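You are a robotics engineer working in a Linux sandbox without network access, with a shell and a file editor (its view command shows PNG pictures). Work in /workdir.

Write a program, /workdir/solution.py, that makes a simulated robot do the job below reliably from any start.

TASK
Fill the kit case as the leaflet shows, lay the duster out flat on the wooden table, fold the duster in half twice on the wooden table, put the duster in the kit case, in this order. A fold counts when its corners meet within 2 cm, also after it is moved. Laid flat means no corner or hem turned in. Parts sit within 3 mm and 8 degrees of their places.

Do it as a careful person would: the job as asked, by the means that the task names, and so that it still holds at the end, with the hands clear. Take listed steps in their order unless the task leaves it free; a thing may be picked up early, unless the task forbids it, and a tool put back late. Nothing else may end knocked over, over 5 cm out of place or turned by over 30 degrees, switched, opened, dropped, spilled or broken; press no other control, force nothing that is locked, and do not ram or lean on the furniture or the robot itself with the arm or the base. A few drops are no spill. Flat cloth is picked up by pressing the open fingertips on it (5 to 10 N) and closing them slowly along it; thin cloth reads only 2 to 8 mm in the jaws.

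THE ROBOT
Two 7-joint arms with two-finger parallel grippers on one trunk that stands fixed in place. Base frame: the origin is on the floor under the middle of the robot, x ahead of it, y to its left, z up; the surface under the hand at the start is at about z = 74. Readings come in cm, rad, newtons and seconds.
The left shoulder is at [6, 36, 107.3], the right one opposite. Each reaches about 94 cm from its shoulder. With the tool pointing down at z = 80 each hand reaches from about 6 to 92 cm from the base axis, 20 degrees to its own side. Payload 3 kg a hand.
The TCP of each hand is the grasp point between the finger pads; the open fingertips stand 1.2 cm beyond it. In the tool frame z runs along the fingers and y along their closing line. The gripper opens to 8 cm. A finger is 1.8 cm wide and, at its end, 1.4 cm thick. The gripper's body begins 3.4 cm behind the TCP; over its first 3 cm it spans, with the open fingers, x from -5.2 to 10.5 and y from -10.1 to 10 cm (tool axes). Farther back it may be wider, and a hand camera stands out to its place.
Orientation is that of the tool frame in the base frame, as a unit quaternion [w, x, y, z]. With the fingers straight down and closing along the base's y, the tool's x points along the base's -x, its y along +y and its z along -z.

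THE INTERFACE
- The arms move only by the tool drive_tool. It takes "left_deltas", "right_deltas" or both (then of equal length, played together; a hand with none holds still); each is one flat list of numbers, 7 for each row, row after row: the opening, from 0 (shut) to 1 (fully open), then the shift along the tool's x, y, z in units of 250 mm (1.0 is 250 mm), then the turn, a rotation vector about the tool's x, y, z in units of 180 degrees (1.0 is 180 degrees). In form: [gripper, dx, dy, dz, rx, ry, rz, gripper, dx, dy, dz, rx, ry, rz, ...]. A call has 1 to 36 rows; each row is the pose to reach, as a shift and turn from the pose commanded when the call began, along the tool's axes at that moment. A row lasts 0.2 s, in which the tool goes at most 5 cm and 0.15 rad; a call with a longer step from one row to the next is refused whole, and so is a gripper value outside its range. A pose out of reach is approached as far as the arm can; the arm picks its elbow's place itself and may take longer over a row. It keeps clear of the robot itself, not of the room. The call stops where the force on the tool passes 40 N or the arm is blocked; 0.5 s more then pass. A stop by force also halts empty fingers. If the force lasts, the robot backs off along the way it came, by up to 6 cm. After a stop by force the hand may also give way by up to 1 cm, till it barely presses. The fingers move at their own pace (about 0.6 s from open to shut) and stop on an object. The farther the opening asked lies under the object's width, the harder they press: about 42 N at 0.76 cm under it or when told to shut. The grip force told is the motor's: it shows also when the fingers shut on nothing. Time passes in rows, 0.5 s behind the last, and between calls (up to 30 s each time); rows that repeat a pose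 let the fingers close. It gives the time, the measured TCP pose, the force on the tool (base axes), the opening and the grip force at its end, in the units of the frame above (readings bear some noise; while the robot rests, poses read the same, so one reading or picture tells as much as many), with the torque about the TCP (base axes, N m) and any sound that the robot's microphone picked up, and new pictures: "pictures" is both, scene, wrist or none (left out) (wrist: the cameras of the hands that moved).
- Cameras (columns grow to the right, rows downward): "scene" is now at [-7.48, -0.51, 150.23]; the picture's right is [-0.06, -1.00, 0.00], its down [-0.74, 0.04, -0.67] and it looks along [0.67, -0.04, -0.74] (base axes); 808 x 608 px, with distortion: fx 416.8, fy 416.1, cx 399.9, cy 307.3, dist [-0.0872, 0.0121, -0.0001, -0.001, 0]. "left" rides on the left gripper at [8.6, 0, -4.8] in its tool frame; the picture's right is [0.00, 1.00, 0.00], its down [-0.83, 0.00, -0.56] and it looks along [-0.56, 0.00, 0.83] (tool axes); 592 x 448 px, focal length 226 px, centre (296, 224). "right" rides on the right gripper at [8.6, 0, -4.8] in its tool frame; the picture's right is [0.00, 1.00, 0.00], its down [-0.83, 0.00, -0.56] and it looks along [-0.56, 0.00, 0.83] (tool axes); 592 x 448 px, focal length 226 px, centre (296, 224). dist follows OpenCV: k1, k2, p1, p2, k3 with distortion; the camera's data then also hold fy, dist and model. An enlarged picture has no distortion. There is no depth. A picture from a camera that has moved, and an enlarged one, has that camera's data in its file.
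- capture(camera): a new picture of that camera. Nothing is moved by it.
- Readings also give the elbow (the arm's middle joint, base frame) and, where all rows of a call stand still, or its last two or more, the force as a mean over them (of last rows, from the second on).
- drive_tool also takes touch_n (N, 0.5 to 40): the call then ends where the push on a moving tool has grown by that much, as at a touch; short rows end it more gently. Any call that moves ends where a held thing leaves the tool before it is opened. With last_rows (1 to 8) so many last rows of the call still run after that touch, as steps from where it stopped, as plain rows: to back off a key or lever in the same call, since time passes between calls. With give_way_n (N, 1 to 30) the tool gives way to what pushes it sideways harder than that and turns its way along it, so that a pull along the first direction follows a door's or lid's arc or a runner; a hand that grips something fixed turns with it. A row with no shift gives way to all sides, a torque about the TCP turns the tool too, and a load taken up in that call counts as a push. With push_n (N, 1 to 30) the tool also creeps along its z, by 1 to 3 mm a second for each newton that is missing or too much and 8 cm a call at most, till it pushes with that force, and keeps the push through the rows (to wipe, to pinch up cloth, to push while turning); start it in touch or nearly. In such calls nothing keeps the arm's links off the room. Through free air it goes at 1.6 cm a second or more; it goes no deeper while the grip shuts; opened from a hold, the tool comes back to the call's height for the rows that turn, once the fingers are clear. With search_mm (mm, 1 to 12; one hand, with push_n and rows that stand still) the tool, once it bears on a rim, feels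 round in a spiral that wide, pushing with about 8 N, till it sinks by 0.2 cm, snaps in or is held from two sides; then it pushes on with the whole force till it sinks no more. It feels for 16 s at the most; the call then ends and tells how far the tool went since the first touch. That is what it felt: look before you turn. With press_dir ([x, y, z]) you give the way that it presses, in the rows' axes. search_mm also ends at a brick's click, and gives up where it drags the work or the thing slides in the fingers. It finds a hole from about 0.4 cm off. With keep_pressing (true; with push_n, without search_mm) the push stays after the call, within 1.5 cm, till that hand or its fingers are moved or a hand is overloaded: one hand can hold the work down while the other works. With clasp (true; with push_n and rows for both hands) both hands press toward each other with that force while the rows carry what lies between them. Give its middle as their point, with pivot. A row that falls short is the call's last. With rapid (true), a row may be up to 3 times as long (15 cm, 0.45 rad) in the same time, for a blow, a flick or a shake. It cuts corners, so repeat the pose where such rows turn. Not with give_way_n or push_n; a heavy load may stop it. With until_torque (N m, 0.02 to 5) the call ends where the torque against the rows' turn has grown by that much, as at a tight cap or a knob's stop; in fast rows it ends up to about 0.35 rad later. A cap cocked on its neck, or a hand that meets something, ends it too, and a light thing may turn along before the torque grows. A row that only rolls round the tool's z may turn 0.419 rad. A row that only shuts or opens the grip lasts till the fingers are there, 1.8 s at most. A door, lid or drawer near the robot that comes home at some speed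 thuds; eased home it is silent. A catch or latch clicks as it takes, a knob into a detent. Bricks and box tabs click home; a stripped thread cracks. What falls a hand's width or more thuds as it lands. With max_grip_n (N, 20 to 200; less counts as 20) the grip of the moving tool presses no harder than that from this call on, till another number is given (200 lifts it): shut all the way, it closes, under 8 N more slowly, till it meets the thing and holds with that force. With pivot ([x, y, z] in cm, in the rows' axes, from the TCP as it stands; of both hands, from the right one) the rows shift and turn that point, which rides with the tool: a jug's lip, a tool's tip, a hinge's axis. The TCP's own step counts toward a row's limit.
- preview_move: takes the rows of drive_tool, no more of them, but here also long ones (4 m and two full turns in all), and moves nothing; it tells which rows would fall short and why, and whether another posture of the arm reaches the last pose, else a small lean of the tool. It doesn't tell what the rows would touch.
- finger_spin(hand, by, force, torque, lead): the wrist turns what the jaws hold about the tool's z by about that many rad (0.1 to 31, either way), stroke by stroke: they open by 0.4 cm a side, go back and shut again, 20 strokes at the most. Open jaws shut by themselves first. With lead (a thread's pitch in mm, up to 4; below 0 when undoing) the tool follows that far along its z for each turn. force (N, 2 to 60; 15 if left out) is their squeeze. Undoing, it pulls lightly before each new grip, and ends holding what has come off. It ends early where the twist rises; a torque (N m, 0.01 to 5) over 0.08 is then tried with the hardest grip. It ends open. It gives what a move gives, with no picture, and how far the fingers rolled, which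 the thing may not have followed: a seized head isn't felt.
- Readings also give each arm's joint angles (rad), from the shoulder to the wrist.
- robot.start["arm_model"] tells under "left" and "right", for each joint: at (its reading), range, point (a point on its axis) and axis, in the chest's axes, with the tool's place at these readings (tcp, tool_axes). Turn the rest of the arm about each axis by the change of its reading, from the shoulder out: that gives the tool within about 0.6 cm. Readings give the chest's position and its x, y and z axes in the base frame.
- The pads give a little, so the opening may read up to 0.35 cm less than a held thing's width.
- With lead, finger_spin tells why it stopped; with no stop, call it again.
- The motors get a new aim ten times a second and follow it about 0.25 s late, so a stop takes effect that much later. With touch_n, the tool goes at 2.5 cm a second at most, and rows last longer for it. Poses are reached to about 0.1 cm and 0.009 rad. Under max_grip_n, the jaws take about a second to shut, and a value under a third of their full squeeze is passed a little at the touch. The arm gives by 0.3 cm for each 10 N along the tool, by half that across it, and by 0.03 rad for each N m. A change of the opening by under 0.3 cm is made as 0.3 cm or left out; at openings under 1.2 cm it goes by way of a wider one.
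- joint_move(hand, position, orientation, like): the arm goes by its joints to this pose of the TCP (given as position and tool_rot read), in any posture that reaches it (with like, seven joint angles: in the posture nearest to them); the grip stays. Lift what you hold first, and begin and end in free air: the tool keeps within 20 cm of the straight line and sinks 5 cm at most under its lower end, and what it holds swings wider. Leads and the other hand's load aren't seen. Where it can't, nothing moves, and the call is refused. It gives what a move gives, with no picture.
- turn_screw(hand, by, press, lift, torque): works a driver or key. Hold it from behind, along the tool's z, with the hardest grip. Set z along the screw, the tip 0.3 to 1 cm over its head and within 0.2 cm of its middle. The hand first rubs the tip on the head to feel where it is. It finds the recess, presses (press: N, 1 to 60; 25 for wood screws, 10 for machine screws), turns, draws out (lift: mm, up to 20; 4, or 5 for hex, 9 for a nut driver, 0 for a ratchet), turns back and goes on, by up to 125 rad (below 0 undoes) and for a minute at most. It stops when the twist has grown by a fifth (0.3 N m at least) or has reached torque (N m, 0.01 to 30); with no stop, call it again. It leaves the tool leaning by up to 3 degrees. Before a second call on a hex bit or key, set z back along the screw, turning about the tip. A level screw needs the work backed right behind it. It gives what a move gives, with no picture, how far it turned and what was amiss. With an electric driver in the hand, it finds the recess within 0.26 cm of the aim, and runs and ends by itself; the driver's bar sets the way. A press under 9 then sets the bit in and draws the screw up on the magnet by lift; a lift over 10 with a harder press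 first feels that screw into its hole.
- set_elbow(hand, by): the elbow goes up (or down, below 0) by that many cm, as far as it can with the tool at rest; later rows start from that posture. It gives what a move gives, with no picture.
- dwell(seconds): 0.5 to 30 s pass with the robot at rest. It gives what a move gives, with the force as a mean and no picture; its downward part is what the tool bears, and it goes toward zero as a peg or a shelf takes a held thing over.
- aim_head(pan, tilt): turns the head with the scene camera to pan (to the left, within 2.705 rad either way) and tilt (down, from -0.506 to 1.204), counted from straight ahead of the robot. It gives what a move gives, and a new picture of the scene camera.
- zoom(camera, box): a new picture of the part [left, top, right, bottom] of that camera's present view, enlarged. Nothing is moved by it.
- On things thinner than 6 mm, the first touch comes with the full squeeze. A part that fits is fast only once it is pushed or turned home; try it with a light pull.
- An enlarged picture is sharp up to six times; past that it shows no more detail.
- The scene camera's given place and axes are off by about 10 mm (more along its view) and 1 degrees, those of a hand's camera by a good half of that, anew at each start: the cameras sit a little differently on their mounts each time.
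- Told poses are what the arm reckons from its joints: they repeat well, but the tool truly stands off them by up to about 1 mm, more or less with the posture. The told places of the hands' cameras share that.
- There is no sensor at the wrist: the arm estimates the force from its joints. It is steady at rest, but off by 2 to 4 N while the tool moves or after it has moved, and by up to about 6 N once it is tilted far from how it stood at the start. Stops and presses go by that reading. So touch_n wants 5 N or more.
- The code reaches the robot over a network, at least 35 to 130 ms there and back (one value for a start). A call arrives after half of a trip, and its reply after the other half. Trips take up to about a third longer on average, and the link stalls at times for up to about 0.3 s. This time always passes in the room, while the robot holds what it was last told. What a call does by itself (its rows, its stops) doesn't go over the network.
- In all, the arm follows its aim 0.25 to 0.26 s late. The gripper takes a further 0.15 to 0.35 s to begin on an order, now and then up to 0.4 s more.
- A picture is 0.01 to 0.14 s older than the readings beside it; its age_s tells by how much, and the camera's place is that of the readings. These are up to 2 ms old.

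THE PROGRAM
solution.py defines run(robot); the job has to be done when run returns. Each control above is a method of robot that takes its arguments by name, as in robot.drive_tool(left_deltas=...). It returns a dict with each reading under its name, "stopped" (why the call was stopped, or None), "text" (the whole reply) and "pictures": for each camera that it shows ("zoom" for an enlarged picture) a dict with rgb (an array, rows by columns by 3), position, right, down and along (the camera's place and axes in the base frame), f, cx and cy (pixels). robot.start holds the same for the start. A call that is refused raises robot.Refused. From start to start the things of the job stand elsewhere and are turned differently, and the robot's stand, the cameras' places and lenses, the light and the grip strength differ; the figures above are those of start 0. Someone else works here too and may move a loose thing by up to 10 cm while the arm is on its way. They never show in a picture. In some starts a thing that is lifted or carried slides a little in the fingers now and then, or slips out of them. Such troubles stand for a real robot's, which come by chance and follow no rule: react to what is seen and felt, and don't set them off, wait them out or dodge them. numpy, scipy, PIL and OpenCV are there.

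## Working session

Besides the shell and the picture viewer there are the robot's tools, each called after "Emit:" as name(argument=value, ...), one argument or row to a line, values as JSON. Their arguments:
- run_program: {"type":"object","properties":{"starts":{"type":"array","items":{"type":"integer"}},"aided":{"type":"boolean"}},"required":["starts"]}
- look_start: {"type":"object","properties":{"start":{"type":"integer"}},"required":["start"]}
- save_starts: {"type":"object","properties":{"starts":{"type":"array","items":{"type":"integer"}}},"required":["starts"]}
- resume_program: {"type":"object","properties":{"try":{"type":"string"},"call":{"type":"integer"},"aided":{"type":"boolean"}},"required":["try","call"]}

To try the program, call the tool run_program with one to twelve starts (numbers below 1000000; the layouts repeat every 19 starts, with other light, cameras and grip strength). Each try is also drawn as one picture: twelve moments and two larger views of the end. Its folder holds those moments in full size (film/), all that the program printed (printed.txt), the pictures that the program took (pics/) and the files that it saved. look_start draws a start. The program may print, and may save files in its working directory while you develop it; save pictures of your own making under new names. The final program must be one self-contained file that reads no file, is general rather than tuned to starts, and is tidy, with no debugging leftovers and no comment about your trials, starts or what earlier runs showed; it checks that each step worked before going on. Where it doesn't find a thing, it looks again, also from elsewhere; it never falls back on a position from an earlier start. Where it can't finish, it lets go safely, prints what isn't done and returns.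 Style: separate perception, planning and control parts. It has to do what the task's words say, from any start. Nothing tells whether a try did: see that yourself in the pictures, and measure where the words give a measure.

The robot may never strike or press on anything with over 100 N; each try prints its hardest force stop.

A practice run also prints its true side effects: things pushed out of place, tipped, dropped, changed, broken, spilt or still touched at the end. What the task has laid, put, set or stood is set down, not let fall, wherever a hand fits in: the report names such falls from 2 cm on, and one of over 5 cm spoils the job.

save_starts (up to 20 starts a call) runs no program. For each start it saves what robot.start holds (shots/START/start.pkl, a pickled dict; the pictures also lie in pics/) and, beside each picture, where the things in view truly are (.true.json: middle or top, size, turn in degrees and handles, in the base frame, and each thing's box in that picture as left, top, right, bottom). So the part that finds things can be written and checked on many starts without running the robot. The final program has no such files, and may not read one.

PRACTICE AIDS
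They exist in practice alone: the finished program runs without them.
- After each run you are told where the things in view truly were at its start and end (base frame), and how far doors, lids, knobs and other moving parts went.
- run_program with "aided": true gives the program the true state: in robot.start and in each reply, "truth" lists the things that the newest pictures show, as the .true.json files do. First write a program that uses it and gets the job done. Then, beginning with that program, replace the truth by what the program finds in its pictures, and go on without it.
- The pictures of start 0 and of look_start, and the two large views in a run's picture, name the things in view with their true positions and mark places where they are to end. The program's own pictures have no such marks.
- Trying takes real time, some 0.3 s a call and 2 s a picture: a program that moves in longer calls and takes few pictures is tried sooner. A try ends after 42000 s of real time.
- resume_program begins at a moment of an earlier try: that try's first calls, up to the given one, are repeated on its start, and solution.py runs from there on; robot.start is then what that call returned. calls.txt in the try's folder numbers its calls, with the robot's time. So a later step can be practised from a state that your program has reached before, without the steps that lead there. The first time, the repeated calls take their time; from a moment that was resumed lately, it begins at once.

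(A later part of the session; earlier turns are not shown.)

View /workdir/v/a.png

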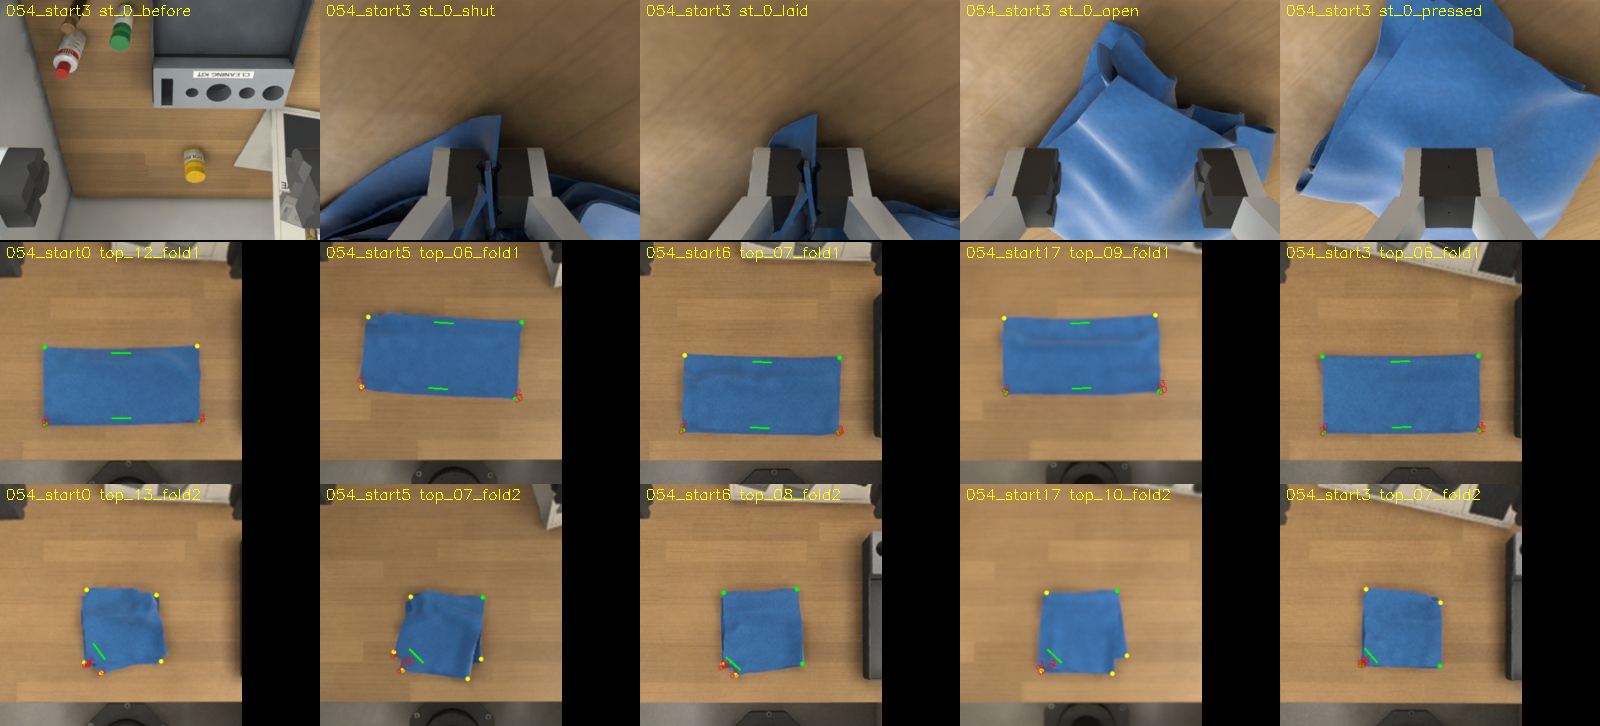

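View /workdir/runs/054_start15/film.png

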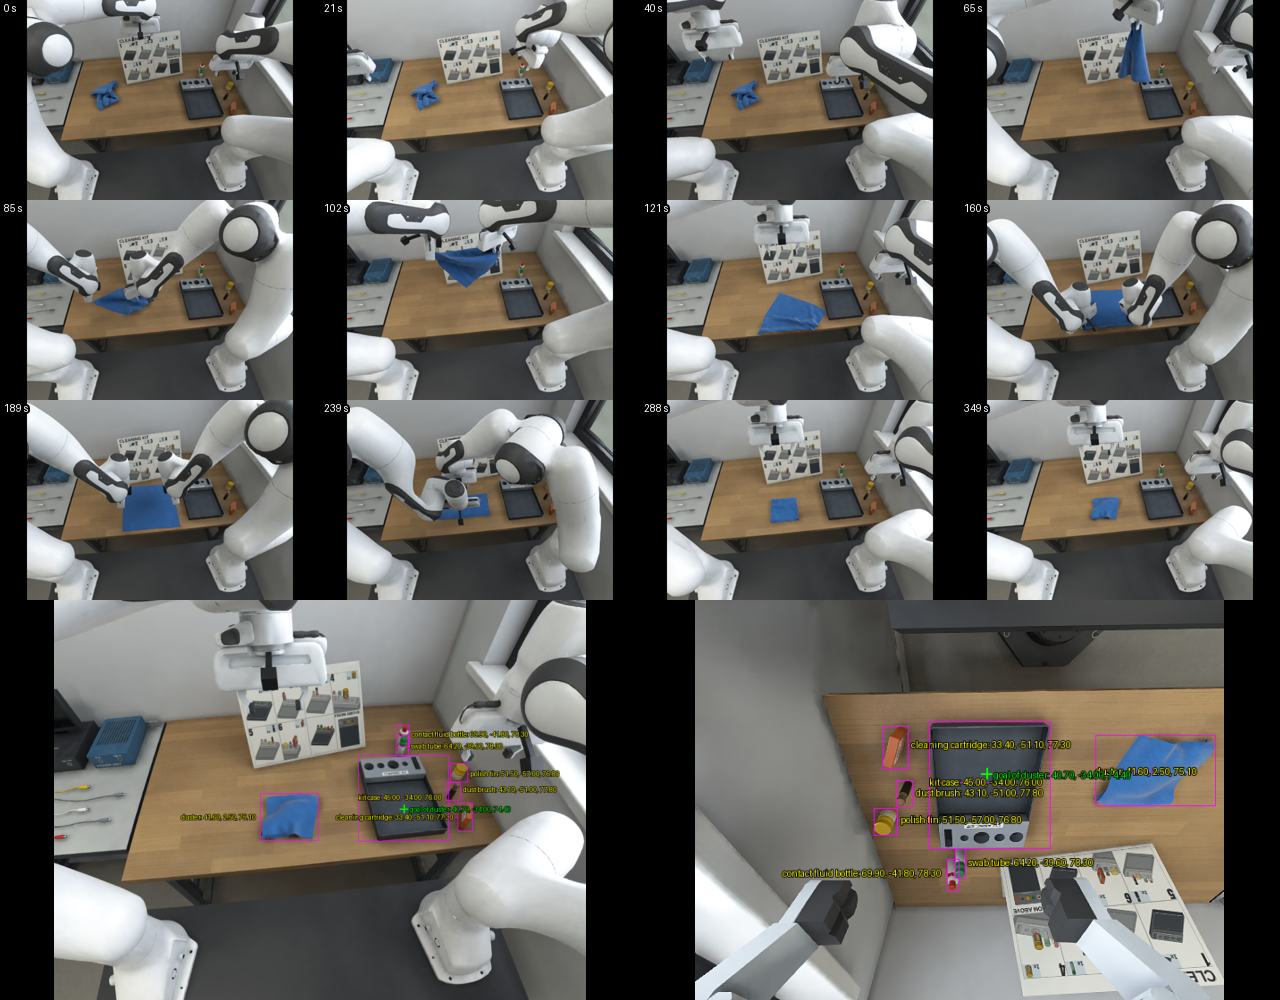

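```bash
cd /workdir && wc -l src/*.py
```

```text
   110 src/a_geometry.py
   120 src/b_pictures.py
   171 src/c_case.py
    83 src/d_table.py
   145 src/e_sheet.py
   193 src/f_parts.py
   204 src/g_room.py
   374 src/h_plan_duster.py
   149 src/i_plan_kit.py
   151 src/k_arms.py
   127 src/m_place.py
   193 src/n_kit.py
   269 src/p_duster.py
  2289 total
```

```bash
cd /workdir && cat src/a_geometry.py src/b_pictures.py
```

```text
"""Fill the cleaning kit, lay the duster flat, fold it twice and put it in the case.

Lengths are in cm, angles in degrees, and places in the robot's base frame.
The file has four parts: geometry, perception, planning and control.
"""
import contextlib
import copy
import itertools

import cv2
import numpy as np
from scipy import ndimage, optimize, spatial
from scipy.spatial.transform import Rotation

# =====================================================================================
# Geometry
# =====================================================================================

TABLE_Z = 74.0
FINGERTIP = 1.2                      # the fingertips' reach beyond the TCP
HANDS = ("left", "right")
SIDE = {"left": 1.0, "right": -1.0}
UP = np.array([0.0, 0.0, 1.0])


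def unit(v):
    v = np.asarray(v, float)
    return v / max(np.linalg.norm(v), 1e-9)


def dist(a, b):
    return float(np.linalg.norm(np.asarray(a, float) - np.asarray(b, float)))


def at(point, z):
    """The point with the same x and y at height z."""
    return np.array([point[0], point[1], z], float)


def bearing(v):
    return float(np.degrees(np.arctan2(v[1], v[0])))


def heading(angle):
    return np.array([np.cos(np.radians(angle)), np.sin(np.radians(angle))])


def perp(v):
    return np.array([-v[1], v[0]], float)


def wrap(angle, period=360.0):
    return (angle + period / 2) % period - period / 2


def about(axis, angle):
    return Rotation.from_rotvec(unit(axis) * np.radians(angle)).as_matrix()


def turn_between(a, b):
    return Rotation.from_matrix(a.T @ b).as_rotvec()


def continued(before, turn):
    """The rotation vector `turn`, told the long way round if that goes on from `before`."""
    return min(turn, turn - 2 * np.pi * unit(turn), key=lambda other: dist(other, before))


class Pose:
    """The place and attitude of a tool.

    With no pitch and roll the fingers point down and the hand's camera looks toward the
    bearing `yaw`; the fingers close across that bearing. A positive pitch leans the hand
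    away from its camera's side, and roll leans it along its closing line.
    """
    DOWN = np.diag([-1.0, 1.0, -1.0])

    def __init__(self, position, yaw=0.0, pitch=0.0, roll=0.0):
        self.position = np.array(position, float)
        self.angles = np.array([yaw, pitch, roll], float)
        self.yaw = float(yaw)
        self.axes = Rotation.from_euler("ZYX", self.angles, degrees=True).as_matrix() @ self.DOWN

    @staticmethod
    def from_axes(position, axes):
        return Pose(position, *Rotation.from_matrix(axes @ Pose.DOWN).as_euler("ZYX", degrees=True))

    @staticmethod
    def read(reply, hand):
        w, x, y, z = reply[hand + "_tool_rot"]
        return Pose.from_axes(reply[hand + "_position"], Rotation.from_quat([x, y, z, w]).as_matrix())

    def moved_to(self, position):
        return Pose(position, *self.angles)

    def shifted(self, shift):
        return self.moved_to(self.position + shift)

    def raised_to(self, z):
        return self.moved_to(at(self.position, z))

    def turned(self, axis, angle):
        return Pose.from_axes(self.position, about(axis, angle) @ self.axes)

    def toward(self, other, share):
        return Pose(self.position + (other.position - self.position) * share,
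                    *(self.angles + (other.angles - self.angles) * share))

    def place(self, local):
        return self.position + np.asarray(local, float) @ self.axes.T


# =====================================================================================
# Perception
# =====================================================================================

class Picture:
    """A picture free of distortion, with the place and axes of its camera."""

    def __init__(self, rgb, position, axes, f, centre):
        self.rgb, self.position, self.axes, self.f, self.centre = rgb, position, axes, f, centre

    @staticmethod
    def read(data):
        axes = Rotation.from_matrix([data["right"], data["down"], data["along"]]).as_matrix()
        return Picture(np.ascontiguousarray(data["rgb"], np.float32),
                       np.array(data["position"], float), axes, data["f"],
                       np.array([data["cx"], data["cy"]]))

    def remounted(self, mount):
        """The same picture from a camera shifted (cm) and turned (rad) along its own axes."""
        return Picture(self.rgb, self.position + mount[:3] @ self.axes,
                       Rotation.from_rotvec(mount[3:6]).as_matrix() @ self.axes,
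                       self.f, self.centre)

    def tinted(self, gains):
        return Picture(self.rgb * np.float32(gains), self.position, self.axes, self.f, self.centre)

    def above_fingers(self):
        """The part of a hand's whole picture that its fingers leave free."""
        return Picture(self.rgb[:int(0.645 * len(self.rgb))], self.position, self.axes, self.f, self.centre)

    def painted(self, things, colour):
        """The picture with convex things, given by points, painted over."""
        rgb = self.rgb.copy()
        for points in things:
            cv2.fillConvexPoly(rgb, cv2.convexHull(np.int32(self.project(points))), colour.tolist())
        return Picture(rgb, self.position, self.axes, self.f, self.centre)

    @property
    def size(self):
        return np.array(self.rgb.shape[1::-1])

    def project(self, points):
        seen = (np.asarray(points, float) - self.position) @ self.axes.T
        return self.f * seen[..., :2] / np.maximum(seen[..., 2:], 1e-2) + self.centre

    def rays(self, pixels):
        flat = (np.asarray(pixels, float) - self.centre) / self.f
        return np.concatenate([flat, np.ones_like(flat[..., :1])], -1) @ self.axes

    def on_level(self, pixels, z):
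        rays = self.rays(pixels)
        return self.position + rays * (z - self.position[2]) / np.minimum(rays[..., 2:], -1e-6)

    def shows(self, pixels, margin=1.0):
        return np.all((pixels > margin) & (pixels < self.size - margin), axis=-1)

    def sample(self, pixels, image=None):
        where = np.float32(pixels - 0.5)
        return cv2.remap(self.rgb if image is None else image, where[..., 0], where[..., 1],
                         cv2.INTER_LINEAR)

    def box_round(self, points, margin=6):
        pixels = self.project(points)
        low = np.clip(pixels.min(0) - margin, 0, self.size - 16)
        high = np.clip(pixels.max(0) + margin, low + 16, self.size)
        return [int(v) for v in (*low, *high)]


class Plan:
    """A level plane as seen from straight above: rows run along x, columns along y."""

    def __init__(self, picture, low, high, z, cell):
        self.low, self.cell = np.array(low, float), cell
        x, y = np.meshgrid(np.arange(low[0], high[0], cell), np.arange(low[1], high[1], cell),
                           indexing="ij")
        self.places = np.stack([x, y], -1)
        pixels = picture.project(np.stack([x, y, np.full_like(x, z)], -1))
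        self.seen = picture.shows(pixels)
        self.rgb = picture.sample(pixels)


def trace_edges(picture, image, points, normals, reach, signed=True):
    """Finds a model's edges in `image`, within `reach` cm along their normals.

    With `signed`, only steps that rise along the normal count. Returns for each point the
    pixel of the edge, the direction across it, the pixels per cm and the step's strength.
    """
    start = picture.project(points)
    along = (picture.project(points + normals * 0.01) - start) / 0.01
    scale = np.linalg.norm(along, axis=1)
    offsets = np.linspace(-reach, reach, 41)
    pixels = start[:, None] + along[:, None] * offsets[None, :, None]
    profile = picture.sample(pixels, image).reshape(len(points), len(offsets), -1)
    blur = np.clip(0.7 / (np.median(scale) * (offsets[1] - offsets[0])), 0.7, 6)
    slope = ndimage.gaussian_filter1d(profile, blur, axis=1, order=1, mode="nearest") * blur
    slope = np.maximum(slope[..., 0], 0) if signed else np.linalg.norm(slope, axis=2)
    best = np.argmax(slope * (1 - 0.4 * (offsets / reach) ** 2), axis=1).clip(1, len(offsets) - 2)
    before, peak, after = (slope[np.arange(len(points)), best + k] for k in (-1, 0, 1))
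    between = np.clip(0.5 * (after - before) / np.maximum(2 * peak - before - after, 1e-6), -1, 1)
    found = offsets[best] + between * (offsets[1] - offsets[0])
    strength = peak * picture.shows(pixels).all(1) * (np.abs(found) < 0.9 * reach)
    return start + along * found[:, None], along / scale[:, None], scale, strength


def brightness(rgb):
    return rgb.mean(-1)


def blueness(rgb):
    return (rgb[..., 2] - rgb[..., 0]) / (rgb[..., 2] + rgb[..., 0] + 20)


def largest_patch(mask, weight=None):
    labels, count = ndimage.label(mask)
    if count == 0:
        return mask
    sizes = ndimage.sum(mask if weight is None else weight, labels, np.arange(1, count + 1))
    return labels == 1 + np.argmax(sizes)
```

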